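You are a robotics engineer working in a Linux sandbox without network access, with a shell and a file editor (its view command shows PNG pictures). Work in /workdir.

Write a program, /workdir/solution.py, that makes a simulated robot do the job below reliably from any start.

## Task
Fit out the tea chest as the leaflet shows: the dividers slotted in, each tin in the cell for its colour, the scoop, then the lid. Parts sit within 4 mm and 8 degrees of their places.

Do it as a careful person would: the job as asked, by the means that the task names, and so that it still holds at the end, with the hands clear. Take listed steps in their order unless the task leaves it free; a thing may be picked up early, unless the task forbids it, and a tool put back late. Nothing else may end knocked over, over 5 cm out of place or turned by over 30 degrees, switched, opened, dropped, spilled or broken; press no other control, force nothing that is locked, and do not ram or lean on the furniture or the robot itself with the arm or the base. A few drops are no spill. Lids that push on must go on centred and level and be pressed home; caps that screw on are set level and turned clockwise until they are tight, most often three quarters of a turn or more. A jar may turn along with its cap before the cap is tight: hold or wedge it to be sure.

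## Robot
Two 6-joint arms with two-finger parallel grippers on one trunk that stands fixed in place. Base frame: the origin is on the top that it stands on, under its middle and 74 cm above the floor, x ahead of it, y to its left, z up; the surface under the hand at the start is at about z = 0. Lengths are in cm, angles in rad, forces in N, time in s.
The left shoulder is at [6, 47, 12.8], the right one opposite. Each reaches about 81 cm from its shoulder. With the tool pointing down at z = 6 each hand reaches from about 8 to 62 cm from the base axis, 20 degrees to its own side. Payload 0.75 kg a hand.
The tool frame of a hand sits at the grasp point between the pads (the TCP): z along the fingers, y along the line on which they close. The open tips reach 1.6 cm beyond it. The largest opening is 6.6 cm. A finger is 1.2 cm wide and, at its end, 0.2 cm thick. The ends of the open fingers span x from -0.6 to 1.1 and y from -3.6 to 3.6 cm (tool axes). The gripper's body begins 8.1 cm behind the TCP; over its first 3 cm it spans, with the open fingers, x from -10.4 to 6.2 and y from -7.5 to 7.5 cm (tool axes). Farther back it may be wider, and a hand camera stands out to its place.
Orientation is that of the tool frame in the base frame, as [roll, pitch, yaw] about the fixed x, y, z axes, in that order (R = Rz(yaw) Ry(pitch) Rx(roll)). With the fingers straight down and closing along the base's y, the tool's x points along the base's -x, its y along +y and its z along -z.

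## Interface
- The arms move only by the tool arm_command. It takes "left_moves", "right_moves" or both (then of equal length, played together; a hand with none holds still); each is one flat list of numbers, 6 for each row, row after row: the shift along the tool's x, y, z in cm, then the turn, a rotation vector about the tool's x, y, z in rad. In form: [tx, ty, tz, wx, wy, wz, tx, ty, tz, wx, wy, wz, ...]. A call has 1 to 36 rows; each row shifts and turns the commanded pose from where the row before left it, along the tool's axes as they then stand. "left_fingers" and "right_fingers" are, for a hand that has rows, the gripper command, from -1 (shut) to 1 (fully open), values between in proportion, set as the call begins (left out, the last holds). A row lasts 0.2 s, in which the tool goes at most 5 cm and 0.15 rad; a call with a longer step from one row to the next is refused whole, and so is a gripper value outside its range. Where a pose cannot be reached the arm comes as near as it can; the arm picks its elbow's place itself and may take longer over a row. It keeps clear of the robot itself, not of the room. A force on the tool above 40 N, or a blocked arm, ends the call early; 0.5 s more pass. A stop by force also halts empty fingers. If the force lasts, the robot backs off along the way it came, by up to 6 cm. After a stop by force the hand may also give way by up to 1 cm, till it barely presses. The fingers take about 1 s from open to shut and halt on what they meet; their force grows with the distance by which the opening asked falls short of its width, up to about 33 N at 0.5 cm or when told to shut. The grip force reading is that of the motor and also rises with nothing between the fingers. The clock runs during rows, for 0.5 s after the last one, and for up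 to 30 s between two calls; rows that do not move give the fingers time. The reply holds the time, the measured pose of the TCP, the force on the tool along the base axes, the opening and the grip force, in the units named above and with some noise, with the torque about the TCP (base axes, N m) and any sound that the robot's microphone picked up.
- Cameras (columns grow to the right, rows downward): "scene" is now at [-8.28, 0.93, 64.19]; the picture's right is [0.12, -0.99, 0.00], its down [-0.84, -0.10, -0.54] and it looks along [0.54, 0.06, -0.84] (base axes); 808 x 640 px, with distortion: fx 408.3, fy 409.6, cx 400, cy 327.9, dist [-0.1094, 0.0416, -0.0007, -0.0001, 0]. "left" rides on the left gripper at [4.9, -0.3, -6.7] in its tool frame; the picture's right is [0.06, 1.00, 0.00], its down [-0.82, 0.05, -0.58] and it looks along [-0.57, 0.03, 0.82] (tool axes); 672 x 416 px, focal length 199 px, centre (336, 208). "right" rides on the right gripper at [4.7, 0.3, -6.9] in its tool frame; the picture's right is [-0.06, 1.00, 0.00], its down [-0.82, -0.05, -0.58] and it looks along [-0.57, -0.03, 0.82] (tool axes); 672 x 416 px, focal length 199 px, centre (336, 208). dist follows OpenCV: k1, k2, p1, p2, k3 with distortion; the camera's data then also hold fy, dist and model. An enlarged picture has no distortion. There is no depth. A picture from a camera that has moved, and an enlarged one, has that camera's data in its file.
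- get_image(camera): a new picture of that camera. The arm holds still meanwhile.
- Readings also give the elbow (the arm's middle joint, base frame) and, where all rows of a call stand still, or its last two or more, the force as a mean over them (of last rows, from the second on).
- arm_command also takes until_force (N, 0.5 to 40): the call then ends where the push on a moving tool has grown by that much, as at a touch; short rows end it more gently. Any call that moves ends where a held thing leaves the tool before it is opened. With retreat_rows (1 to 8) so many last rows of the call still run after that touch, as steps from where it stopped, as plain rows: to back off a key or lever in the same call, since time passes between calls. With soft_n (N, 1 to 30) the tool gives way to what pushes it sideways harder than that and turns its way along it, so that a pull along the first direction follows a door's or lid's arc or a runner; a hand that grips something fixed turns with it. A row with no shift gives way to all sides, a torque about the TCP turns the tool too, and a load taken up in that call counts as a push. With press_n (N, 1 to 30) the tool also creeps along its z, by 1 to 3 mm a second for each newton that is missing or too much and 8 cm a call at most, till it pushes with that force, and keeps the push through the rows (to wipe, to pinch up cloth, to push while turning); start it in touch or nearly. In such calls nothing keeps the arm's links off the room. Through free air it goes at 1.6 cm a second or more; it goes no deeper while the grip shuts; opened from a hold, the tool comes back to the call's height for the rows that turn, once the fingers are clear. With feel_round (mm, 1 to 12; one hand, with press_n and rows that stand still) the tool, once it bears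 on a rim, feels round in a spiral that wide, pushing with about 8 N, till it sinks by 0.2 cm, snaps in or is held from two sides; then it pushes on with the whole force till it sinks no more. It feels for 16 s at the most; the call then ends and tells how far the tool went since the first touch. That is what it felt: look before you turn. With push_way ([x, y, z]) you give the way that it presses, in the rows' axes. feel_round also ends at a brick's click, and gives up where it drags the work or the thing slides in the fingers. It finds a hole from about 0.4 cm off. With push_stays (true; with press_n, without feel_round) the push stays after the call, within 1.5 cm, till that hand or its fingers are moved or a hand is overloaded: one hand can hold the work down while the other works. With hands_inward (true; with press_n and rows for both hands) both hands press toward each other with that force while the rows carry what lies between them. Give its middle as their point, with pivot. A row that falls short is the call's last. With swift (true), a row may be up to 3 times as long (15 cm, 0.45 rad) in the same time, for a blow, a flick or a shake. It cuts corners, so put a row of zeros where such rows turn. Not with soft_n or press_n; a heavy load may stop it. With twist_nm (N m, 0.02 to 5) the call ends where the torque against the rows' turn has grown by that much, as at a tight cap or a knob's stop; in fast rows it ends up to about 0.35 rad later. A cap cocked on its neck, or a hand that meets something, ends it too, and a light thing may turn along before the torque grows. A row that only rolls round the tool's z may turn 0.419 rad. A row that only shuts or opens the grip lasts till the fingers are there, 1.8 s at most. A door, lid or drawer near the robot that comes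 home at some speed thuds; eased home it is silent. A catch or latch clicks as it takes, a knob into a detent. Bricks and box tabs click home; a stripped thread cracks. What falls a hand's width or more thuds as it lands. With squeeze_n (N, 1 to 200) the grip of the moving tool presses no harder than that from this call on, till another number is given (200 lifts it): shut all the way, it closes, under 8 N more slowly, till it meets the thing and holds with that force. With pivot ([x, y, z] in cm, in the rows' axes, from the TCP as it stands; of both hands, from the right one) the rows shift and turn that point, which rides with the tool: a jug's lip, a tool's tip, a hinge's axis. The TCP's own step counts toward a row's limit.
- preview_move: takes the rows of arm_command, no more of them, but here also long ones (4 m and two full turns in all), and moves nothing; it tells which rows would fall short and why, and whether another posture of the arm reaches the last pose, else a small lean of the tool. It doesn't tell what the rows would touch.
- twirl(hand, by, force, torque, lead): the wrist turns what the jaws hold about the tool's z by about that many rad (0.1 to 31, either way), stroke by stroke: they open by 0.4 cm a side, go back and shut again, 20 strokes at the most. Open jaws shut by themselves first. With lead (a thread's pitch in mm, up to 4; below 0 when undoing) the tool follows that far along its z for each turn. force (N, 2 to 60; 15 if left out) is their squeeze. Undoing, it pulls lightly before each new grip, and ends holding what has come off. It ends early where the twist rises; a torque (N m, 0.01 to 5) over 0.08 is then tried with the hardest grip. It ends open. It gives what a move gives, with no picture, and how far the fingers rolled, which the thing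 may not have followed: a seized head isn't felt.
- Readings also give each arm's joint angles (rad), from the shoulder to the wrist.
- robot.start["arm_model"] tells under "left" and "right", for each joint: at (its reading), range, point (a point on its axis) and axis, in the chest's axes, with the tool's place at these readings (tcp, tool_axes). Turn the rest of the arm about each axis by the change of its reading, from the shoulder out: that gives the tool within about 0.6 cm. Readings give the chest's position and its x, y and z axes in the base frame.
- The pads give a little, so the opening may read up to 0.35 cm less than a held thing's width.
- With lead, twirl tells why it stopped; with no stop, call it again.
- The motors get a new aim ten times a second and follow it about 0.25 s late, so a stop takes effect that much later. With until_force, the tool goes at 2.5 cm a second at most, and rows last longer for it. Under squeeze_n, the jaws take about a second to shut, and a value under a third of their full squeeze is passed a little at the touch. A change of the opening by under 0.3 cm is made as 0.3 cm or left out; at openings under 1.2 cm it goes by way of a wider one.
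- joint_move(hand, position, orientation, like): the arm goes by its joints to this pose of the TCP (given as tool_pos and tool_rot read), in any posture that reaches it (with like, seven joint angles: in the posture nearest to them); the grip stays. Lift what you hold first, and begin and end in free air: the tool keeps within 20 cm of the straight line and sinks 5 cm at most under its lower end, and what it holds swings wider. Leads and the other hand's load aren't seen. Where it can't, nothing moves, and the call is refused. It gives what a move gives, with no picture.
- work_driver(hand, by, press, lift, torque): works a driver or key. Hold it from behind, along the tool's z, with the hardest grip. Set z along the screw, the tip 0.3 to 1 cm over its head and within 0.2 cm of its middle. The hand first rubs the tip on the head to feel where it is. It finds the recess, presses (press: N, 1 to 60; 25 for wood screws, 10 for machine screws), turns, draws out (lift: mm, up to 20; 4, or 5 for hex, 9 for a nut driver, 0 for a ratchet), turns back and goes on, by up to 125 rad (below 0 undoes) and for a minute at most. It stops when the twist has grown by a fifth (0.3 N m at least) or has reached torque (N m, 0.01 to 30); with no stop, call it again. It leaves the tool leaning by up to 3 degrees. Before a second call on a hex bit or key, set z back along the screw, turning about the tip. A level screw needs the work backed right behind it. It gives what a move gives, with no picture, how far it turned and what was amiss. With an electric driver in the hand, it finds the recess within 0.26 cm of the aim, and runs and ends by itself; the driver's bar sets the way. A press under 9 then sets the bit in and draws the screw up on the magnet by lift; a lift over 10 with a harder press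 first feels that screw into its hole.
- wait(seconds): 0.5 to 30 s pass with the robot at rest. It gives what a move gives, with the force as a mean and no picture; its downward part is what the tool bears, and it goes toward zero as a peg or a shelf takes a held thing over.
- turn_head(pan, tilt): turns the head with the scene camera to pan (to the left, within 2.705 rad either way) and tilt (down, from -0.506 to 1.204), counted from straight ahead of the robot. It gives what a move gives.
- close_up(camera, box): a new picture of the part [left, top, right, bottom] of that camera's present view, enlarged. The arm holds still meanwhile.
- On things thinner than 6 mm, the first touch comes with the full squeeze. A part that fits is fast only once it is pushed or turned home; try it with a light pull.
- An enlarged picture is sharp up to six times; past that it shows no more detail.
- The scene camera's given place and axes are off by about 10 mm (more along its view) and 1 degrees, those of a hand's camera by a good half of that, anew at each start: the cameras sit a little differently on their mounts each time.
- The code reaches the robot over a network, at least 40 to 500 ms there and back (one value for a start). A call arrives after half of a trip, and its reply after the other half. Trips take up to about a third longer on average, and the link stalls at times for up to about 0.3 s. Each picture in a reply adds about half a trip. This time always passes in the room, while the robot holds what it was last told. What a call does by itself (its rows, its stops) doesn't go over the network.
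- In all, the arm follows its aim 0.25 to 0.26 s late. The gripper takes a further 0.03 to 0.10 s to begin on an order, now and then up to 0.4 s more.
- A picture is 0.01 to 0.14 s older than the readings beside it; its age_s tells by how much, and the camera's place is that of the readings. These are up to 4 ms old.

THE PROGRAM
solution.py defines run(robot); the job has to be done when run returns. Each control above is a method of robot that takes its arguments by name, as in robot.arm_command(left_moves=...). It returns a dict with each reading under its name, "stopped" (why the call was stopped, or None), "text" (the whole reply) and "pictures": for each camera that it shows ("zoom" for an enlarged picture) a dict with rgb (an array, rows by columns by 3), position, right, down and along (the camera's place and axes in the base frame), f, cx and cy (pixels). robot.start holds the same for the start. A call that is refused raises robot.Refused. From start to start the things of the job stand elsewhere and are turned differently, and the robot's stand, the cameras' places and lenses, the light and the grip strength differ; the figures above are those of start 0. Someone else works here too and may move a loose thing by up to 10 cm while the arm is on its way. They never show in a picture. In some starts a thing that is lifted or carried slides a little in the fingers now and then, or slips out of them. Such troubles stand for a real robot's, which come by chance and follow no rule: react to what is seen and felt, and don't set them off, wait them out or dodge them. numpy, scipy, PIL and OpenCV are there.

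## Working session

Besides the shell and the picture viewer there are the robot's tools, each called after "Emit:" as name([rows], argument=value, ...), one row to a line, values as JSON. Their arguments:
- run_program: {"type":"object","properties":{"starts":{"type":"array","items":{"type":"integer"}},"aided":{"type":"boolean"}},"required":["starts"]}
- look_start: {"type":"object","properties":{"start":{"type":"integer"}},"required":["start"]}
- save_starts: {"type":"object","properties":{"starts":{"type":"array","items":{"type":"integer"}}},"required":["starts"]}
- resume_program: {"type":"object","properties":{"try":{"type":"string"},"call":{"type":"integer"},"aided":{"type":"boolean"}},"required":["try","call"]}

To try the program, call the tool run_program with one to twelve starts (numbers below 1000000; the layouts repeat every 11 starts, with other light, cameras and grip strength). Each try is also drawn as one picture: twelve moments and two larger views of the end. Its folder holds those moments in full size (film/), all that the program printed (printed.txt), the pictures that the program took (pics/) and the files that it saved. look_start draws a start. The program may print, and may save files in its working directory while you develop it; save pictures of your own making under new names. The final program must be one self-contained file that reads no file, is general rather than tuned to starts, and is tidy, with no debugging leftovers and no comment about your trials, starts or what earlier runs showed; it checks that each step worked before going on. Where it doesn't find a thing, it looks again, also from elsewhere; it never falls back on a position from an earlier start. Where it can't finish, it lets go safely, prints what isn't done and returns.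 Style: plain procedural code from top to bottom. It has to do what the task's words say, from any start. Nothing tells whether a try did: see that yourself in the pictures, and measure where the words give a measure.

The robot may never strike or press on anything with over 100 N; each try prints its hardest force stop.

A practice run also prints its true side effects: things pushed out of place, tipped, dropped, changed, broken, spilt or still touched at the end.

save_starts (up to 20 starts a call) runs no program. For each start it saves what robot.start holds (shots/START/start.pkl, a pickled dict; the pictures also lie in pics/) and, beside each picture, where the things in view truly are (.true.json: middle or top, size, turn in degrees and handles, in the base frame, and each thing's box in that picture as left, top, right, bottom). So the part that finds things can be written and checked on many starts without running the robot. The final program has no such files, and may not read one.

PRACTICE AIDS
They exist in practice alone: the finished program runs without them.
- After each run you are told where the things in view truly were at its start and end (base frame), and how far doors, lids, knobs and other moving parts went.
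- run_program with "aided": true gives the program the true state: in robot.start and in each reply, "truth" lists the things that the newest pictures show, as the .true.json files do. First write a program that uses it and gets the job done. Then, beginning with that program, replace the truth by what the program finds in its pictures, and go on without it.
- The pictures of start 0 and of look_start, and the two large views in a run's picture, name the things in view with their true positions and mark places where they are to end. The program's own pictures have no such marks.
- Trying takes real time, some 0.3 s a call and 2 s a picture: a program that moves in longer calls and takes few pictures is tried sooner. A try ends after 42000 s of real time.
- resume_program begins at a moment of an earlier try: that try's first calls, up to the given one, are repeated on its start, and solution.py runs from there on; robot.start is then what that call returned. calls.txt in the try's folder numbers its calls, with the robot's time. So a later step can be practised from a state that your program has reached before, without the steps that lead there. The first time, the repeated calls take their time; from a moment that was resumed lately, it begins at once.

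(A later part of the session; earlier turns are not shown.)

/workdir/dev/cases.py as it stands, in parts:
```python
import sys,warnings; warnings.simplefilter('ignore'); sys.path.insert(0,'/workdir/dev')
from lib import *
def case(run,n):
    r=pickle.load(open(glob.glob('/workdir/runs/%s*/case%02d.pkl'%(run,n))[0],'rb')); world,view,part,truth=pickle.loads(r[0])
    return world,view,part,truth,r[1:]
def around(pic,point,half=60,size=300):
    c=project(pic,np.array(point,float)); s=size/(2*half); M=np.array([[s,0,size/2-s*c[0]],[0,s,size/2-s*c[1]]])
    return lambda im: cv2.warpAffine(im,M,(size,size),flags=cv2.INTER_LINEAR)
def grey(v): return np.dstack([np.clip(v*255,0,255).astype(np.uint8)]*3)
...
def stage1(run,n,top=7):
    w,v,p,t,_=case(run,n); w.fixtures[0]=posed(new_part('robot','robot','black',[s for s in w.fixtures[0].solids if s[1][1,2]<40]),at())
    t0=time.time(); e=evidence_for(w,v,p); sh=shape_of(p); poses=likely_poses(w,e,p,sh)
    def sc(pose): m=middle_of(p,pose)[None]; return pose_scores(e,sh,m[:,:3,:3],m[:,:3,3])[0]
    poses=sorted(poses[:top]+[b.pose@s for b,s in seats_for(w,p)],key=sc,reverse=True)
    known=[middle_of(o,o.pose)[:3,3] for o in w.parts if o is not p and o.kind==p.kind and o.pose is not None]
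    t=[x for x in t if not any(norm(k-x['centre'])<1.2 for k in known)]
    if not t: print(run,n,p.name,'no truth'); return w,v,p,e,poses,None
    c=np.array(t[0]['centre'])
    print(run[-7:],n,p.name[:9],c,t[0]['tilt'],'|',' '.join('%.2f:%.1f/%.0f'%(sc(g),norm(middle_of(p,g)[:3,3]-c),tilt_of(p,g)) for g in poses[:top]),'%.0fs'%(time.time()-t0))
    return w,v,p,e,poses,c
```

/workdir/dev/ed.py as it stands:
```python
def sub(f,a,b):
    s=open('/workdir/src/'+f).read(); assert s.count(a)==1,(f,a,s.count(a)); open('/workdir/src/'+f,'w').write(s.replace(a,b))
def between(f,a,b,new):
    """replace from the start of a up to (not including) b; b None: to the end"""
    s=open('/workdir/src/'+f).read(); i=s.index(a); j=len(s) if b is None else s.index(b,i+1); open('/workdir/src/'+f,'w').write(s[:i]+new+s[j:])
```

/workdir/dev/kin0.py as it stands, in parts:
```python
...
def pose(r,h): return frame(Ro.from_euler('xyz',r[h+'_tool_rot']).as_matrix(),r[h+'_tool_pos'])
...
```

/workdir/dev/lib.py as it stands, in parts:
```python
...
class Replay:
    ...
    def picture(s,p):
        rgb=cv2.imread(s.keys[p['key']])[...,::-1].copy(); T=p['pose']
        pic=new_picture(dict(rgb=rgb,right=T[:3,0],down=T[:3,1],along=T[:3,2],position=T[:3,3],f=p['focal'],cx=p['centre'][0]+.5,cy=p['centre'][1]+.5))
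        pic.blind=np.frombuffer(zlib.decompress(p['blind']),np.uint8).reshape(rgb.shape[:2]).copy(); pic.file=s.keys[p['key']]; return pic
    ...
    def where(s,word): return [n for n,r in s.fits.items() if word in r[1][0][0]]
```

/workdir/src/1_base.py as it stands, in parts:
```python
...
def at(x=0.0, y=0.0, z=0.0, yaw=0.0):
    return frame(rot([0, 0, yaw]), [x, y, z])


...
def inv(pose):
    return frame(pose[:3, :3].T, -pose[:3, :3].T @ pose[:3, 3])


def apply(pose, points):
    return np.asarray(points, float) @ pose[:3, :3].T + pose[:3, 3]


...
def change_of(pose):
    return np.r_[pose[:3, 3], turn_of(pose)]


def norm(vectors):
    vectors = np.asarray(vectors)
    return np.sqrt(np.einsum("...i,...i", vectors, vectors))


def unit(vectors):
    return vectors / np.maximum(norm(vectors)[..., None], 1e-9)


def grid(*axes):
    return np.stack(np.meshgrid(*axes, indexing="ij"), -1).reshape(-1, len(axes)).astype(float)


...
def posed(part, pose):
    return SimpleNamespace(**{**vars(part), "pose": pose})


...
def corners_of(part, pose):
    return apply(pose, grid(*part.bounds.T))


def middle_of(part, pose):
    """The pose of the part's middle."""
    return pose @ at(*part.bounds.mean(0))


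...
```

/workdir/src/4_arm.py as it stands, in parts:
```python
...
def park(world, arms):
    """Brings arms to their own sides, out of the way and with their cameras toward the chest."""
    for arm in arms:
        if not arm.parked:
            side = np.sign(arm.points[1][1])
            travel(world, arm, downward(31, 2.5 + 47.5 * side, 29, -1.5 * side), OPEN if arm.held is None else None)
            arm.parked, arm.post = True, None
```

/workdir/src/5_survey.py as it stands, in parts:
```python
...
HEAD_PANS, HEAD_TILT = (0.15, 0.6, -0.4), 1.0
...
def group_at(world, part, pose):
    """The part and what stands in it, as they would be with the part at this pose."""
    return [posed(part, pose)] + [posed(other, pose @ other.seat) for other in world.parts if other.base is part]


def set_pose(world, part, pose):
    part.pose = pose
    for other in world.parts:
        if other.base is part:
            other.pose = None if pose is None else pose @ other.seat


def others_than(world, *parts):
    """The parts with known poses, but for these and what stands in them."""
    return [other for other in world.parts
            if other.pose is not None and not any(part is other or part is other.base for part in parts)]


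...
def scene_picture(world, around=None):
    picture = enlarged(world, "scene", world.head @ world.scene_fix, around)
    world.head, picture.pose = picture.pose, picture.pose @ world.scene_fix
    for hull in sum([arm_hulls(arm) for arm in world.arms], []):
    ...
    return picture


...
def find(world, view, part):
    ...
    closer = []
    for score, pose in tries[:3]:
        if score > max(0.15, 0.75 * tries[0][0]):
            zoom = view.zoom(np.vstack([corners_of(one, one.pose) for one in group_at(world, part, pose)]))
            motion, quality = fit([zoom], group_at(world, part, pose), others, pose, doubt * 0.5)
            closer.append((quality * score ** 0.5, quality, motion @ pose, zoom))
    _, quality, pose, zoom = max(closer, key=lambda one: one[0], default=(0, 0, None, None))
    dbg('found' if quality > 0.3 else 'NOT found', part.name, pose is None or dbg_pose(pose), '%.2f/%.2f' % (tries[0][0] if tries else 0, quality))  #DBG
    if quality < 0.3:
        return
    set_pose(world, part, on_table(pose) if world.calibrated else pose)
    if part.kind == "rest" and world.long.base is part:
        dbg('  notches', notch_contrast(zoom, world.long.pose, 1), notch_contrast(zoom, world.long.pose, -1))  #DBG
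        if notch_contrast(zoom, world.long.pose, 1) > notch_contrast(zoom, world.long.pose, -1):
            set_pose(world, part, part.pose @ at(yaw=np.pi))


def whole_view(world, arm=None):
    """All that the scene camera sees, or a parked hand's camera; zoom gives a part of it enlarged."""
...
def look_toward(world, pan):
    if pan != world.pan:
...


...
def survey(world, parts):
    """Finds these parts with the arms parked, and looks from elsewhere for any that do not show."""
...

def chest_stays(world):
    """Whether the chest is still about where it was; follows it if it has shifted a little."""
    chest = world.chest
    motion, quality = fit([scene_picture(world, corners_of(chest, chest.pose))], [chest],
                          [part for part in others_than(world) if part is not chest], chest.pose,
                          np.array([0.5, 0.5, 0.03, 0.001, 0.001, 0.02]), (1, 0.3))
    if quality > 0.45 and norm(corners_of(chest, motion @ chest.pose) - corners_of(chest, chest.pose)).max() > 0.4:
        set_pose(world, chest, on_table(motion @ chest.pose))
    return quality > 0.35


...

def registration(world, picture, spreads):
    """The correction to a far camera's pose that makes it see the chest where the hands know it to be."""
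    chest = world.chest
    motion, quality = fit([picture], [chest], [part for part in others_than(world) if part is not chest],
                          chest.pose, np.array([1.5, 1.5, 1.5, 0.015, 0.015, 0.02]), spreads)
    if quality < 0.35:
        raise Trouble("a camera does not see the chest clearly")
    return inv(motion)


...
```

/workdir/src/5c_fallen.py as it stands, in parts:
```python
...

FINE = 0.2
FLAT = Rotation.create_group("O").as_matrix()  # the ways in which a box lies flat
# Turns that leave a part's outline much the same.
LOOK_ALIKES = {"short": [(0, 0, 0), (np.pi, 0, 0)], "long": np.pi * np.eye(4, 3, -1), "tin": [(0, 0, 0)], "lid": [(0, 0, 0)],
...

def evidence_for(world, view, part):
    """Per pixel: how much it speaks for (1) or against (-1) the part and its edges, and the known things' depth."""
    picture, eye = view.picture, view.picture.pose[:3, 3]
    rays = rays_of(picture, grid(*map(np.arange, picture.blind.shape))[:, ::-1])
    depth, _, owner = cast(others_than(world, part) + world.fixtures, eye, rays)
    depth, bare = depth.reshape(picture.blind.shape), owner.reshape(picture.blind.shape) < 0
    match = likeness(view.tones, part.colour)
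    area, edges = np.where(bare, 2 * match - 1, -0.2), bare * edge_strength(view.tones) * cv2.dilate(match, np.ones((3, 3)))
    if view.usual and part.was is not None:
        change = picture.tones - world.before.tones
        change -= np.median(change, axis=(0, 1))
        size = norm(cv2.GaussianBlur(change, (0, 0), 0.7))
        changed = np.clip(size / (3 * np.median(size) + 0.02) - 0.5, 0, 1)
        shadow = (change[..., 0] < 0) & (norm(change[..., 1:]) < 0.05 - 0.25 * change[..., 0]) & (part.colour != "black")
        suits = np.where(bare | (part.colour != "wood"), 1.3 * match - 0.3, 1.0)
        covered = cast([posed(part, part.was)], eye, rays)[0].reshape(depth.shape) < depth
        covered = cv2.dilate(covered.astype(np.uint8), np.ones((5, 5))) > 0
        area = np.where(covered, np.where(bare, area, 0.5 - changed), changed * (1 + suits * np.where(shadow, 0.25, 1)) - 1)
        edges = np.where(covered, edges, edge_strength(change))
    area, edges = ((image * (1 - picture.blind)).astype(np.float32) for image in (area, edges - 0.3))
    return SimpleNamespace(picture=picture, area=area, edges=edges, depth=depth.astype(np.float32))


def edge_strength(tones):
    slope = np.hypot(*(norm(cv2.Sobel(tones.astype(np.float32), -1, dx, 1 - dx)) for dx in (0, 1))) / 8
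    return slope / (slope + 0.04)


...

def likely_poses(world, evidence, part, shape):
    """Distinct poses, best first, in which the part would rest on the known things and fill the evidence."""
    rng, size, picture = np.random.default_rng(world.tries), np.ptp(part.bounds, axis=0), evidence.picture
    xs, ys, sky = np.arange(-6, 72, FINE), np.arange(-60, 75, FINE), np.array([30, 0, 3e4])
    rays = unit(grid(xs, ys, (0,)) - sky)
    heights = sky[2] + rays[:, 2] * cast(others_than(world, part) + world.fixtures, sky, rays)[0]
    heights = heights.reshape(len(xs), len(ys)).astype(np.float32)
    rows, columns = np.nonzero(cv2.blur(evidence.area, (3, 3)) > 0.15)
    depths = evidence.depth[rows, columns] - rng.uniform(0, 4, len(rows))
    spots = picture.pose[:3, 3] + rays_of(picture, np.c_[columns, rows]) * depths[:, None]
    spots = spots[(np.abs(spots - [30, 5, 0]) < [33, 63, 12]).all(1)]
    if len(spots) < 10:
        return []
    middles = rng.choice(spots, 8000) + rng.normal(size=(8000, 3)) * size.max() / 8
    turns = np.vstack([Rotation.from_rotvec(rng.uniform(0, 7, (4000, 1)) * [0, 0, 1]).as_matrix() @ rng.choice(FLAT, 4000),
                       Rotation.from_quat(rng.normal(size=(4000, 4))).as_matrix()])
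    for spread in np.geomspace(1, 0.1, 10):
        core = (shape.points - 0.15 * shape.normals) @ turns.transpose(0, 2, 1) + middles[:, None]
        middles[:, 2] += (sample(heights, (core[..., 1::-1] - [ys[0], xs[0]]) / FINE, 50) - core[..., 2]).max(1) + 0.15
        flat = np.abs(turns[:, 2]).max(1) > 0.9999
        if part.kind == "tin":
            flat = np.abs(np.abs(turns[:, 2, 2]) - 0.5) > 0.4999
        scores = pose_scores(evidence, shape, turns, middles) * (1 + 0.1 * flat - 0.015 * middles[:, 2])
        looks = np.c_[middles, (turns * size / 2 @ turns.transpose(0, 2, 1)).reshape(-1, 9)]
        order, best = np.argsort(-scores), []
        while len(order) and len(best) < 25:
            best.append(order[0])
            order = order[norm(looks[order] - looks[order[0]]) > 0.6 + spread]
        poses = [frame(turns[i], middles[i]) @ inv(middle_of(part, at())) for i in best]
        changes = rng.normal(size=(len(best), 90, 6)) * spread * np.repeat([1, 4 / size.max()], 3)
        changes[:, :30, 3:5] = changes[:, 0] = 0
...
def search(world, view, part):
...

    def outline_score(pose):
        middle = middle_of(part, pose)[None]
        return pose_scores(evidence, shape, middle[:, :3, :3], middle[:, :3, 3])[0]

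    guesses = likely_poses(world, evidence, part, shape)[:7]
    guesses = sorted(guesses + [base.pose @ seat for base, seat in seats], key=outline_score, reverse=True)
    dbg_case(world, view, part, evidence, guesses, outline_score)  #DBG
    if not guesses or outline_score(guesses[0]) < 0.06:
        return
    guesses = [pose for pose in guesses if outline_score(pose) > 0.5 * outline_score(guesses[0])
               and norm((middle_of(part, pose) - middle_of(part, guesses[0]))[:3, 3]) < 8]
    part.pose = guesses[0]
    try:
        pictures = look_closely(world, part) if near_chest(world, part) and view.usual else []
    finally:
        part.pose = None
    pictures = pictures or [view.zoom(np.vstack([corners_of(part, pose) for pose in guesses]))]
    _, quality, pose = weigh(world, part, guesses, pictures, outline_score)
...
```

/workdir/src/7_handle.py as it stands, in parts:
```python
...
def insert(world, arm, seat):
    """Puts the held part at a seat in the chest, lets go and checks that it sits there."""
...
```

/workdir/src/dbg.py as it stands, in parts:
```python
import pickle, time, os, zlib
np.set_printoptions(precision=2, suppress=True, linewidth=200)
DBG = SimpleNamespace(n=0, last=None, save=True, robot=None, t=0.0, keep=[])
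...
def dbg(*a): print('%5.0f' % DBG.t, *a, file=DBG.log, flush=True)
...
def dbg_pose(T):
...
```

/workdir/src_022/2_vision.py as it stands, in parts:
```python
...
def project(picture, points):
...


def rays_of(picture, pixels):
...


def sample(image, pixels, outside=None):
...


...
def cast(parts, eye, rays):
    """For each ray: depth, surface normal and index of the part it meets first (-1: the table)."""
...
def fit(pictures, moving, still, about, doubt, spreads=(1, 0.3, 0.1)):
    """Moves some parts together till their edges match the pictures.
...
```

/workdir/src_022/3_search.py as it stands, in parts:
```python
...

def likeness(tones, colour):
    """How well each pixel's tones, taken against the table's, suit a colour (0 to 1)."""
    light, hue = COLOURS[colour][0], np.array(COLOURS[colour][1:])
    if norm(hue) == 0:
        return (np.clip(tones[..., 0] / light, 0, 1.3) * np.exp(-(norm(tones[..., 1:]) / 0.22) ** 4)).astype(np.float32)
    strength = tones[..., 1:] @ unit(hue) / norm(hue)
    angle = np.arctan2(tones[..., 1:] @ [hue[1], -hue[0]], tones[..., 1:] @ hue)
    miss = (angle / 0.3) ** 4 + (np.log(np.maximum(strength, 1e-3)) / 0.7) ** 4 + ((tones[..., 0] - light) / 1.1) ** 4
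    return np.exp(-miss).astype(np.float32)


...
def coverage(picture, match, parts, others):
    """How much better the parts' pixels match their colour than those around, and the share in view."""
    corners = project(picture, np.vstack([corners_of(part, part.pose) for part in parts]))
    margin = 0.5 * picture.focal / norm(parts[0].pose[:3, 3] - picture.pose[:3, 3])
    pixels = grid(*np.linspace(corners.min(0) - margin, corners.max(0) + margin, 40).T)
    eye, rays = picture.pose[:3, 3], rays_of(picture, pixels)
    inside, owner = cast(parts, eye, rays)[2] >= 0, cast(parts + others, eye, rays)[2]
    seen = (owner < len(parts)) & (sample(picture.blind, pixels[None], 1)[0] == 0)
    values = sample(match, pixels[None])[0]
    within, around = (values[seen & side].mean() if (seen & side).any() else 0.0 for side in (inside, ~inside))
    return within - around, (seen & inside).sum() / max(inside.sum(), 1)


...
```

```bash
cd /workdir && python3 - <<'E'
import sys; sys.path.insert(0,'/workdir/dev')
from ed import *
F='5c_fallen.py'
sub(F,'''        core = (shape.points - 0.15 * shape.normals) @ turns.transpose(0, 2, 1) + middles[:, None]
        middles[:, 2] += (sample(heights, (core[..., 1::-1] - [ys[0], xs[0]]) / FINE, 50) - core[..., 2]).max(1) + 0.15
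''','''        middles[:, 2], overhang = resting(heights, shape, turns, middles)
''')
sub(F,"* (1 + 0.1 * flat - 0.015 * middles[:, 2])","* (1 + 0.08 * flat - 0.02 * middles[:, 2])\n        scores -= 0.12 * overhang")
sub(F,'''    xs, ys, sky = np.arange(-6, 72, FINE), np.arange(-60, 75, FINE), np.array([30, 0, 3e4])
    rays = unit(grid(xs, ys, (0,)) - sky)
    heights = sky[2] + rays[:, 2] * cast(others_than(world, part) + world.fixtures, sky, rays)[0]
    heights = heights.reshape(len(xs), len(ys)).astype(np.float32)
''','''    heights = height_map(others_than(world, part) + world.fixtures)
''')
sub(F,'def likely_poses(','''def height_map(parts):
    """How high things reach over each point of the table."""
    sky = np.array([30, 0, 3e4])
    rays = unit(grid(FINE_X, FINE_Y, (0,)) - sky)
    return (sky[2] + rays[:, 2] * cast(parts, sky, rays)[0]).reshape(len(FINE_X), len(FINE_Y)).astype(np.float32)


def resting(heights, shape, turns, middles):
    """For many poses: how high the part's middle is when it bears on something, and how far beside its supports."""
    core = (shape.points - 0.15 * shape.normals) @ turns.transpose(0, 2, 1)
    cells = (core[..., 1::-1] + middles[:, None, 1::-1] - [FINE_Y[0], FINE_X[0]]) / FINE
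    levels = (sample(heights, cells, 50) - core[..., 2]).max(1)
    touching = sample(cv2.dilate(heights, np.ones((5, 5))), cells, 50) > core[..., 2] + levels[:, None] - 0.25
    ways = [(np.cos(angle), np.sin(angle), 0) for angle in np.arange(8) * np.pi / 4]
    overhang = np.max([np.where(touching, core @ way, 9).min(1) for way in ways], 0)
    return levels + 0.15, np.maximum(overhang, 0)


def likely_poses(''')
sub(F,'FINE = 0.2\n','FINE = 0.2\nFINE_X, FINE_Y = np.arange(-6, 72, FINE), np.arange(-60, 75, FINE)\n')
s=open('/workdir/dev/cases.py').read().replace("c=np.array(t[0]['centre'])","c=np.array(t[0]['centre'])+np.r_[w.chest.pose[:2,3]-[30.5,5*round(w.chest.pose[1,3]/5)],0]")
open('/workdir/dev/cases.py','w').write(s)
E
python3 - <<'E'
import sys; sys.path.insert(0,'/workdir/dev')
from cases import *
for run,n in (('023_start37',1),('023_start38',1),('023_start38',4),('023_start38',5),('023_start38',6),('023_start40',1),('023_start39',1)): w,v,p,e,poses,c=stage1(run,n)
f=around(v.picture,c,70,260); cv2.imwrite('/tmp/a.png',np.hstack([f(w.before.rgb),f(v.picture.rgb),f(grey(e.area/2+.5)),f(grey(e.edges+.3))])[...,::-1]); print(dbg_pose(middle_of(p,poses[0])))
E
```

```text
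start37 1 short div [31.19  9.02  3.6 ] 92 | 1.33:1.9/77 1.32:2.0/90 1.31:1.5/95 1.30:0.1/93 1.30:1.4/75 1.28:0.4/74 1.27:1.1/93 3s
start38 1 short div [35.36 -8.2   0.2 ] 90 | 0.92:0.2/90 0.91:0.9/103 0.90:2.2/53 0.89:1.8/53 0.88:0.7/77 0.84:1.0/90 0.81:0.5/90 3s
start38 4 red tin [42.73 24.11  3.1 ] 0 | 1.06:0.3/180 1.05:1.3/90 1.03:0.7/164 0.93:1.9/90 0.92:0.6/180 0.89:0.9/90 0.88:1.7/90 3s
start38 5 black tin [33.87 20.3   4.1 ] 0 | 0.78:3.0/41 0.72:2.5/37 0.72:4.0/28 0.71:4.7/34 0.67:3.4/41 0.65:3.4/31 0.58:0.1/0 3s
start38 6 orange ti [28.67  4.39  4.1 ] 0 | 0.91:2.3/144 0.90:3.7/161 0.87:2.9/161 0.86:3.3/164 0.83:1.5/164 0.83:0.2/180 0.80:0.3/0 3s
start40 1 short div [29.16 -0.71  3.6 ] 87 | 0.96:0.2/87 0.95:0.7/98 0.92:0.4/100 0.91:1.0/87 0.88:0.3/98 0.88:1.2/89 0.86:0.9/90 3s
start39 1 short div [ 44.95 -16.9    0.2 ] 90 | 1.03:3.4/94 1.02:3.4/86 1.02:3.6/112 1.01:3.7/104 1.01:3.1/87 1.00:3.7/106 0.99:3.6/84 3s
(43.33 -14.68 2.14 | -93.9 -2.5 22.9)
```

View /tmp/a.png

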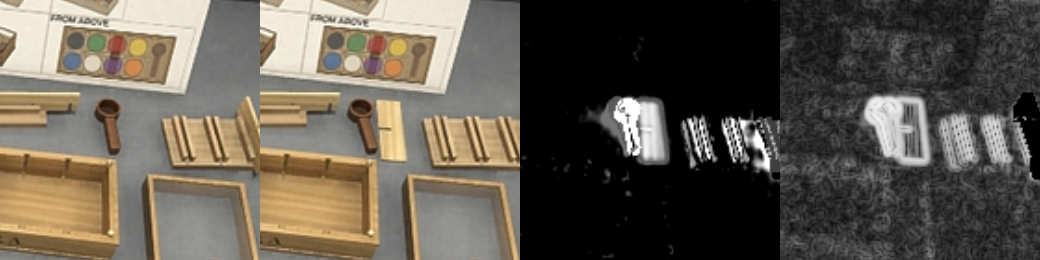

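```bash
cd /workdir && python3 - <<'E'
import sys; sys.path.insert(0,'/workdir/dev')
from ed import *
F='3_search.py'
sub(F,'def likeness(tones, colour):','def likeness(tones, colour, latitude=0.3):')
sub(F,'(angle / 0.3) ** 4','(angle / latitude) ** 4')
F='5c_fallen.py'
between(F,'def evidence_for(','def edge_strength','''def evidence_for(world, view, part):
    """Per pixel: how much it speaks for (1) or against (-1) the part and its edges, and the known things' depth."""
    picture, others = view.picture, others_than(world, part)
    rays = rays_of(picture, grid(*map(np.arange, picture.blind.shape))[:, ::-1])

    def drawn(parts):
        depth, _, owner = cast(parts, picture.pose[:3, 3], rays)
        return depth.reshape(picture.blind.shape), (owner >= 0).reshape(picture.blind.shape).astype(np.uint8)

    depth, taken = drawn(others + world.fixtures)
    match = likeness(view.tones, part.colour, 0.42)
    area = np.where(taken, 0.5 * match - 0.6, 2 * match - 1)
    edges = (1 - taken) * edge_strength(view.tones) * cv2.dilate(match, np.ones((3, 3)))
    if view.usual and part.was is not None:
        change, changed = change_in(world, picture)
        shadow = (change[..., 0] < 0) & (norm(change[..., 1:]) < 0.05 - 0.25 * change[..., 0]) & (part.colour != "black")
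        fresh = changed * (1 + (1.4 * match - 0.4) * np.where(shadow, 0.25, 1)) - 1
        moved = [other for other in others if other.was is not None and norm((other.was - other.pose).ravel()) > 0.3]
        stale = [posed(other, other.was) for other in moved + [part]] + moved
        stale = cv2.dilate(drawn(stale)[1], np.ones((5, 5)))
        area = np.where(stale, np.where(taken, 0.6 * match - 0.4 - 0.3 * changed, area), fresh)
        edges = np.where(stale, edges, edge_strength(change))
    area, edges = ((image * (1 - picture.blind)).astype(np.float32) for image in (area, edges - 0.3))
    return SimpleNamespace(picture=picture, area=area, edges=edges, depth=depth.astype(np.float32))


''')
sub(F,'outline_score(guesses[0]) < 0.06:','outline_score(guesses[0]) < (0.15 if view.usual else 0.4):')
sub(F,'if outline_score(pose) > 0.5 * outline_score(guesses[0])','if outline_score(pose) > 0.4 * outline_score(guesses[0])')
sub(F,'    if quality < 0.3:\n        return\n    part.pose = top_up','    if quality < (0.4 if view.usual else 0.55):\n        return\n    part.pose = top_up')
F='5_survey.py'
between(F,'def chest_stays(','def registration(','''def change_in(world, picture):
    """How the usual view differs from what it was before this step, and how surely (0 to 1)."""
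    change = picture.tones - world.before.tones
    change -= np.median(change, axis=(0, 1))
    size = norm(cv2.GaussianBlur(change, (0, 0), 0.7))
    return change, np.clip(size / (3 * np.median(size) + 0.02) - 0.5, 0, 1)


def stays(world, part):
    """Whether a part still stands about where it did; follows it if it has shifted a little."""
    group, about = group_at(world, part, part.pose), at(*middle_of(part, part.pose)[:2, 3])
    zoom = scene_picture(world, np.vstack([corners_of(one, one.pose) for one in group]))
    doubt = np.array([0.7, 0.7, 0.03, 0.001, 0.001, 0.02 if part is world.chest else 0.06 * (part.kind != "tin")])
    motion, quality = fit([zoom], group, others_than(world, part), about, doubt)
    if quality > 0.45 and norm(corners_of(part, motion @ part.pose) - corners_of(part, part.pose)).max() > 0.4:
        x, y, _, _, _, yaw = change_of(inv(about) @ motion @ about)
        set_pose(world, part, about @ at(x, y, 0, yaw) @ inv(about) @ part.pose)
        dbg('  shifted', part.name, x, y, yaw)  #DBG
    return quality > (0.3 if part is world.chest else 0.45)


def take_stock(world, doubtful):
    """Finds these parts anew, and all others that are not where they were; gives the view that showed it."""
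    park(world, world.arms)
    look_toward(world, HEAD_PANS[0])
    view, missing = whole_view(world), []
    changed = None if world.before is None else change_in(world, view.picture)[1]
    for part in world.parts:
        if any(arm.held is part for arm in world.arms):
            continue
        if any(part is other for other in doubtful) or part.base is None and part.pose is None:
            missing.append(part)
        elif part.base is None and not part.askew:
            scene = group_at(world, part, part.pose), others_than(world, part)
            cover, _, seen = coverage(view.picture, likeness(view.tones, part.colour), *scene)
            stirred = part is world.chest or changed is not None and coverage(view.picture, changed, *scene)[1] > 0.4
            if seen > 0.6 and cover < 0.15 and part is not world.chest or stirred and not stays(world, part):
                missing.append(part)
    if missing:
        dbg('  displaced', [part.name for part in missing])  #DBG
        survey(world, missing)
    return view


''')
F='3_search.py'
sub(F,'''    """How much better the parts' pixels match their colour than those around, and the share in view."""''','''    """How much better the parts' pixels match than those around, how well they match, and the share in view."""''')
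sub(F,'return within - around, (seen','return within - around, within, (seen')
sub('dbg.py',"import pickle, time, os, zlib","import pickle, time, os, zlib, warnings; warnings.simplefilter('ignore', UserWarning)")
E
cat > dev/script.py <<'E'
ks = list(rng.choice(4, 2, replace=False)) + list(5 + rng.choice(8, 3, replace=False)) + [k for k in (4, 13, 14) if rng.random() < 0.5]
DBG.drops = {int(k): str(rng.choice(['travel', 'travel', 'hover', 'hover', 'mouth'])) for k in ks}
E
python3 build.py; python3 - <<'E'
import sys; sys.path.insert(0,'/workdir/dev')
from cases import *
for run,n in (('023_start37',1),('023_start38',1),('023_start38',4),('023_start38',5),('023_start38',6),('023_start40',1),('023_start39',1)): w,v,p,e,poses,c=stage1(run,n)
E
```

```text
2083 lines
start37 1 short div [31.19  9.02  3.6 ] 92 | 0.63:3.8/74 0.62:3.6/81 0.60:2.9/14 0.57:3.9/0 0.57:3.7/90 0.56:3.4/90 0.56:4.1/90 3s
start38 1 short div [35.36 -8.2   0.2 ] 90 | 0.92:0.2/90 0.90:0.8/102 0.88:1.3/99 0.87:1.6/54 0.86:0.9/102 0.84:0.9/90 0.82:0.4/90 3s
start38 4 red tin [42.73 24.11  3.1 ] 0 | 1.07:0.2/180 1.06:1.3/90 1.05:0.8/162 0.94:1.9/90 0.92:0.9/180 0.89:0.9/90 0.89:1.8/90 3s
start38 5 black tin [33.87 20.3   4.1 ] 0 | 0.75:2.9/136 0.71:4.6/29 0.69:3.0/38 0.67:3.7/151 0.67:2.2/151 0.66:3.8/39 0.55:0.1/180 3s
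start38 6 orange ti [28.67  4.39  4.1 ] 0 | 0.94:2.5/28 0.92:3.7/19 0.88:1.8/166 0.87:2.1/50 0.84:0.2/180 0.82:1.0/180 0.81:0.3/0 3s
start40 1 short div [29.16 -0.71  3.6 ] 87 | 0.89:0.2/86 0.84:0.5/85 0.84:0.7/100 0.83:0.9/83 0.81:0.4/84 0.81:0.5/101 0.81:1.4/93 3s
start39 1 short div [ 44.95 -16.9    0.2 ] 90 | 0.76:1.0/73 0.74:1.6/69 0.73:0.3/90 0.73:0.6/77 0.72:0.7/90 0.72:1.0/76 0.66:0.4/90 3s
```

```bash
cd /workdir && python3 - <<'E'
import sys; sys.path.insert(0,'/workdir/dev')
from cases import *
for run,n,c in (('023_start37',1,[31.19,9.02,3.6]),('023_start38',1,[35.36,-8.2,.2]),('023_start40',1,[29.16,-.71,3.6]),('023_start39',1,[44.95,-16.9,.2])):
    w,v,p,t,_=case(run,n); px=project(v.picture,np.array(c)+grid((-2,-1,1,2),(-.5,.5),(0,)))
    T=np.median(sample(v.tones,px[None])[0],0); B=np.median(sample(w.before.tones,px[None])[0],0)-(v.picture.tones-v.tones)[0,0]
    F=np.median(sample(v.tones,project(v.picture,apply(w.chest.pose,grid((1,2,3),(-10,-11),(1,))))[None])[0],0)
    print(T,'angle %.2f'%np.arctan2(T[2],T[1]),likeness(T[None],'wood',.42),'before',B,'floor',F,'table',(v.picture.tones-v.tones)[0,0])
E
```

```text
[ 0.53  0.13 -0.23] angle -1.07 [0.32] before [-0.13  0.24 -0.39] floor [ 0.01  0.24 -0.4 ] table [ 4.62  0.   -0.05]
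[ 0.35  0.15 -0.29] angle -1.11 [0.77] before [ 0.05 -0.01  0.01] floor [ 0.02  0.23 -0.4 ] table [ 4.88 -0.02 -0.02]
[ 0.31  0.16 -0.33] angle -1.12 [0.92] before [ 0.07  0.21 -0.38] floor [-0.01  0.23 -0.41] table [ 4.91 -0.05  0.02]
[ 0.3   0.14 -0.33] angle -1.16 [0.87] before [-0.   -0.    0.01] floor [-0.01  0.22 -0.4 ] table [ 4.97  0.   -0.02]
```

```bash
cd /workdir && python3 - <<'E'
import sys; sys.path.insert(0,'/workdir/dev')
from ed import *
F='3_search.py'
sub(F,'latitude=0.3','latitude=1.0')
sub(F,'''    miss = (angle / latitude) ** 4 + (np.log(np.maximum(strength, 1e-3)) / 0.7) ** 4 + ((tones[..., 0] - light) / 1.1) ** 4
    return np.exp(-miss).astype(np.float32)''','''    miss = (angle / 0.3) ** 4 + (np.log(np.maximum(strength, 1e-3)) / 0.7) ** 4 + ((tones[..., 0] - light) / 1.1) ** 4
    return np.exp(-miss / latitude ** 4).astype(np.float32)''')
sub('5c_fallen.py','part.colour, 0.42)','part.colour, 1.45)')
E
python3 build.py; python3 - <<'E'
import sys; sys.path.insert(0,'/workdir/dev')
from cases import *
for run,n in (('023_start37',1),('023_start38',6),('023_start39',1)): w,v,p,e,poses,c=stage1(run,n)
E
```

```text
2083 lines
start37 1 short div [31.19  9.02  3.6 ] 92 | 1.01:1.6/77 1.00:2.6/75 0.99:2.0/90 0.99:2.2/67 0.98:0.1/90 0.98:2.0/103 0.98:1.8/62 3s
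start38 6 orange ti [28.67  4.39  4.1 ] 0 | 0.99:2.6/24 0.96:4.0/17 0.95:3.2/17 0.95:2.2/47 0.93:1.8/10 0.89:0.1/0 0.87:0.9/0 3s
start39 1 short div [ 44.95 -16.9    0.2 ] 90 | 1.00:0.8/104 0.99:0.7/98 0.99:0.2/90 0.98:1.3/73 0.95:1.4/107 0.93:0.9/90 0.89:0.8/90 3s
```

Emit:
run_program(starts=[37,38,39,40], aided=true)

```text
start 37: the program ran to its end; ended at 1175 s after 1136 calls; force stops 0; side effects: none; picture: runs/024_start37/film.png
truly, at the start (base frame, cm): short divider middle [44.5, -9.8, 2.9], turned 2.0 degrees; short divider middle [44.6, -14.2, 2.9], turned 2.0 degrees; short divider middle [44.8, -18.6, 2.9], turned 2.0 degrees; short divider middle [44.9, -23.0, 2.9], turned 2.0 degrees; long divider middle [45.2, 5.0, 2.9], turned -103.0 degrees; black tea tin middle [45.8, 48.1, 3.1], turned 53.0 degrees; green tea tin middle [42.2, 33.8, 3.1], turned 172.0 degrees; red tea tin middle [20.1, 29.6, 3.1], turned -162.0 degrees; yellow tea tin middle [10.5, 15.9, 3.1], turned -111.0 degrees; blue tea tin middle [25.3, 42.3, 3.1], turned -167.0 degrees; white tea tin middle [56.2, 40.6, 3.1], turned -136.0 degrees; purple tea tin middle [36.2, 56.2, 3.1], turned 127.0 degrees; orange tea tin middle [32.7, 34.3, 3.1], turned 109.0 degrees; tea scoop middle [43.9, -36.0, 1.0], turned -139.0 degrees; chest lid middle [26.2, -20.6, 2.7], turned -108.0 degrees; tea chest middle [30.5, 10.0, 3.0], turned -90.0 degrees
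truly, at the end (base frame, cm): short divider middle [30.5, 17.9, 2.7], turned 0.0 degrees; short divider middle [30.5, 12.7, 2.7], turned 0.0 degrees; short divider middle [30.5, 7.5, 2.7], turned 0.0 degrees; short divider middle [30.5, 2.3, 2.7], turned 0.0 degrees; long divider middle [30.5, 12.2, 2.7], turned -90.0 degrees; black tea tin middle [33.3, 20.4, 4.1], turned 107.0 degrees; green tea tin middle [33.3, 15.2, 4.1], turned 143.0 degrees; red tea tin middle [33.0, 9.9, 4.1], turned -162.0 degrees; yellow tea tin middle [33.2, 4.9, 4.1], turned 64.0 degrees; blue tea tin middle [27.9, 20.5, 4.1], turned 163.0 degrees; white tea tin middle [27.8, 15.2, 4.1], turned -180.0 degrees; purple tea tin middle [27.9, 10.0, 4.1], turned 68.0 degrees; orange tea tin middle [28.1, 5.1, 4.1], turned 118.0 degrees; tea scoop middle [30.3, -0.2, 2.0], turned -91.0 degrees; chest lid middle [30.5, 10.0, 7.7], turned 90.0 degrees; lid middle [66.0, 62.0, 10.0], turned -78.0 degrees
trying again: scripted drop of the short divider in mouth
the short divider has slipped out of the fingers
trying again: the short divider is not in the fingers as it should be
trying again: scripted drop of the short divider in travel
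the short divider has slipped out of the fingers
trying again: scripted drop of the long divider in mouth
the long divider has slipped out of the fingers
trying again: scripted drop of the yellow tin in travel
the yellow tin has slipped out of the fingers
trying again: scripted drop of the black tin in travel
the black tin has slipped out of the fingers
trying again: scripted drop of the orange tin in hover
the orange tin has slipped out of the fingers

start 38: the program ran to its end; ended at 278 s after 207 calls; force stops 0; side effects: none; picture: runs/024_start38/film.png
truly, at the start (base frame, cm): short divider middle [41.4, -13.3, 2.9], turned 22.0 degrees; short divider middle [43.0, -17.4, 2.9], turned 22.0 degrees; short divider middle [44.7, -21.5, 2.9], turned 22.0 degrees; short divider middle [46.3, -25.5, 2.9], turned 22.0 degrees; long divider middle [44.5, 12.1, 2.9], turned -102.0 degrees; black tea tin middle [28.9, 51.0, 3.1], turned 69.0 degrees; green tea tin middle [52.2, 41.2, 3.1], turned 28.0 degrees; red tea tin middle [45.9, 29.5, 3.1], turned 122.0 degrees; yellow tea tin middle [38.2, 29.8, 3.1], turned -77.0 degrees; blue tea tin middle [11.2, 15.7, 3.1], turned -139.0 degrees; white tea tin middle [29.3, 35.9, 3.1], turned -55.0 degrees; purple tea tin middle [21.2, 50.0, 3.1], turned -98.0 degrees; orange tea tin middle [44.3, 41.7, 3.1], turned 83.0 degrees; tea scoop middle [43.6, -3.2, 1.0], turned -93.0 degrees; chest lid middle [19.7, -22.3, 2.7], turned 81.0 degrees; tea chest middle [30.5, 10.0, 3.0], turned -90.0 degrees
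truly, at the end (base frame, cm): short divider middle [41.2, -11.9, 2.9], turned 18.0 degrees; short divider middle [42.5, -16.0, 2.9], turned 17.0 degrees; short divider middle [46.3, -16.9, 2.1], turned 17.0 degrees; short divider middle [30.6, 17.8, 2.7], turned 0.0 degrees; long divider middle [44.5, 12.1, 2.9], turned -102.0 degrees; black tea tin middle [28.9, 51.0, 3.1], turned 69.0 degrees; green tea tin middle [52.2, 41.2, 3.1], turned 28.0 degrees; red tea tin middle [45.9, 29.5, 3.1], turned 122.0 degrees; yellow tea tin middle [38.2, 29.8, 3.1], turned -77.0 degrees; blue tea tin middle [11.2, 15.7, 3.1], turned -139.0 degrees; white tea tin middle [29.3, 35.9, 3.1], turned -55.0 degrees; purple tea tin middle [21.2, 50.0, 3.1], turned -98.0 degrees; orange tea tin middle [44.3, 41.7, 3.1], turned 83.0 degrees; tea scoop middle [43.6, -3.2, 1.0], turned -93.0 degrees; chest lid middle [19.7, -22.3, 2.7], turned 81.0 degrees; divider stand middle [43.2, -18.1, 1.2], turned -72.0 degrees
trying again: scripted drop of the short divider in travel
the short divider has slipped out of the fingers
trying again: the fingers missed the short divider
trying again: the short divider is not where it was
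trying again: the short divider is not where it was
giving up: the short divider could not be put in its place
not in place: short divider, short divider, short divider, long divider, yellow tin, red tin, green tin, black tin, orange tin, purple tin, white tin, blue tin, scoop, lid

start 39: the program ran to its end; ended at 202 s after 136 calls; force stops 0; side effects: none; picture: runs/024_start39/film.png
truly, at the start (base frame, cm): short divider middle [43.7, -23.5, 2.9], turned 7.0 degrees; short divider middle [44.2, -27.9, 2.9], turned 7.0 degrees; short divider middle [44.7, -32.3, 2.9], turned 7.0 degrees; short divider middle [45.2, -36.7, 2.9], turned 7.0 degrees; long divider middle [46.0, 1.6, 2.9], turned -83.0 degrees; black tea tin middle [30.7, 35.8, 3.1], turned -98.0 degrees; green tea tin middle [20.3, 36.4, 3.1], turned -31.0 degrees; red tea tin middle [32.2, 25.3, 3.1], turned 126.0 degrees; yellow tea tin middle [58.5, 21.6, 3.1], turned 169.0 degrees; blue tea tin middle [43.4, 27.0, 3.1], turned 85.0 degrees; white tea tin middle [45.8, 19.0, 3.1], turned -131.0 degrees; purple tea tin middle [18.0, 8.8, 3.1], turned -180.0 degrees; orange tea tin middle [41.3, 45.5, 3.1], turned -65.0 degrees; tea scoop middle [45.2, -14.1, 1.0], turned -82.0 degrees; chest lid middle [22.6, -24.4, 2.7], turned 1.0 degrees; tea chest middle [30.5, 0.0, 3.0], turned -90.0 degrees
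truly, at the end (base frame, cm): short divider middle [30.6, 7.7, 2.7], turned 0.0 degrees; short divider middle [40.4, 0.5, 0.2], turned -68.0 degrees; short divider middle [44.7, -32.4, 2.9], turned 7.0 degrees; short divider middle [45.2, -36.8, 2.9], turned 7.0 degrees; long divider middle [46.0, 1.6, 2.9], turned -83.0 degrees; black tea tin middle [30.7, 35.8, 3.1], turned -98.0 degrees; green tea tin middle [20.3, 36.4, 3.1], turned -31.0 degrees; red tea tin middle [32.2, 25.3, 3.1], turned 126.0 degrees; yellow tea tin middle [58.5, 21.6, 3.1], turned 169.0 degrees; blue tea tin middle [43.4, 27.0, 3.1], turned 85.0 degrees; white tea tin middle [45.8, 19.0, 3.1], turned -131.0 degrees; purple tea tin middle [18.0, 8.8, 3.1], turned -180.0 degrees; orange tea tin middle [41.3, 45.5, 3.1], turned -65.0 degrees; tea scoop middle [45.2, -14.1, 1.0], turned -82.0 degrees; chest lid middle [22.6, -24.4, 2.7], turned 1.0 degrees; divider stand middle [44.5, -30.2, 1.2], turned -83.0 degrees
trying again: scripted drop of the short divider in travel
the short divider has slipped out of the fingers
trying again: no hand can take the short divider to its place
trying again: the short divider is not where it was
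trying again: no hand can take the short divider to its place
giving up: the short divider could not be put in its place
not in place: short divider, short divider, short divider, long divider, yellow tin, red tin, green tin, black tin, orange tin, purple tin, white tin, blue tin, scoop, lid

start 40: the program ran to its end; ended at 983 s after 764 calls; force stops 0; side effects: none; picture: runs/024_start40/film.png
truly, at the start (base frame, cm): short divider middle [45.4, -19.9, 2.9], turned -7.0 degrees; short divider middle [44.9, -24.2, 2.9], turned -7.0 degrees; short divider middle [44.3, -28.6, 2.9], turned -7.0 degrees; short divider middle [43.7, -32.9, 2.9], turned -7.0 degrees; long divider middle [46.4, 0.9, 2.9], turned -79.0 degrees; black tea tin middle [50.6, 31.5, 3.1], turned -126.0 degrees; green tea tin middle [13.2, 30.6, 3.1], turned 23.0 degrees; red tea tin middle [32.7, 21.6, 3.1], turned 5.0 degrees; yellow tea tin middle [17.0, -2.8, 3.1], turned 126.0 degrees; blue tea tin middle [38.9, 32.7, 3.1], turned 141.0 degrees; white tea tin middle [6.6, 10.7, 3.1], turned 36.0 degrees; purple tea tin middle [26.1, 23.2, 3.1], turned 170.0 degrees; orange tea tin middle [40.9, 43.9, 3.1], turned 119.0 degrees; tea scoop middle [44.4, -14.0, 1.0], turned -90.0 degrees; chest lid middle [25.7, -34.9, 2.7], turned -67.0 degrees; tea chest middle [30.5, 0.0, 3.0], turned -90.0 degrees
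truly, at the end (base frame, cm): short divider middle [30.5, 7.8, 2.7], turned 0.0 degrees; short divider middle [30.5, 2.7, 2.7], turned 0.0 degrees; short divider middle [30.5, -2.6, 2.7], turned -180.0 degrees; short divider middle [30.5, -7.8, 2.7], turned 0.0 degrees; long divider middle [30.5, 2.2, 2.7], turned -90.0 degrees; black tea tin middle [33.3, 10.5, 4.1], turned -168.0 degrees; green tea tin middle [33.2, 5.3, 4.1], turned 37.0 degrees; red tea tin middle [33.1, 0.1, 4.1], turned 17.0 degrees; yellow tea tin middle [33.0, -5.2, 4.1], turned 80.0 degrees; blue tea tin middle [27.8, 10.5, 4.1], turned 123.0 degrees; white tea tin middle [28.1, 5.3, 4.1], turned 65.0 degrees; purple tea tin middle [28.0, 0.0, 4.1], turned 170.0 degrees; orange tea tin middle [27.9, -5.2, 4.1], turned -164.0 degrees; tea scoop middle [30.6, -10.3, 2.0], turned -89.0 degrees; chest lid middle [30.5, 0.1, 7.7], turned 90.0 degrees; divider stand middle [44.6, -26.5, 1.2], turned -99.0 degrees
trying again: scripted drop of the short divider in hover
the short divider has slipped out of the fingers
trying again: scripted drop of the short divider in hover
the short divider has slipped out of the fingers
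trying again: scripted drop of the long divider in hover
the long divider has slipped out of the fingers
trying again: scripted drop of the red tin in mouth
the red tin has slipped out of the fingers
trying again: scripted drop of the black tin in mouth
the black tin has slipped out of the fingers
trying again: scripted drop of the orange tin in travel
the orange tin has slipped out of the fingers
trying again: scripted drop of the scoop in mouth
the scoop has slipped out of the fingers
```

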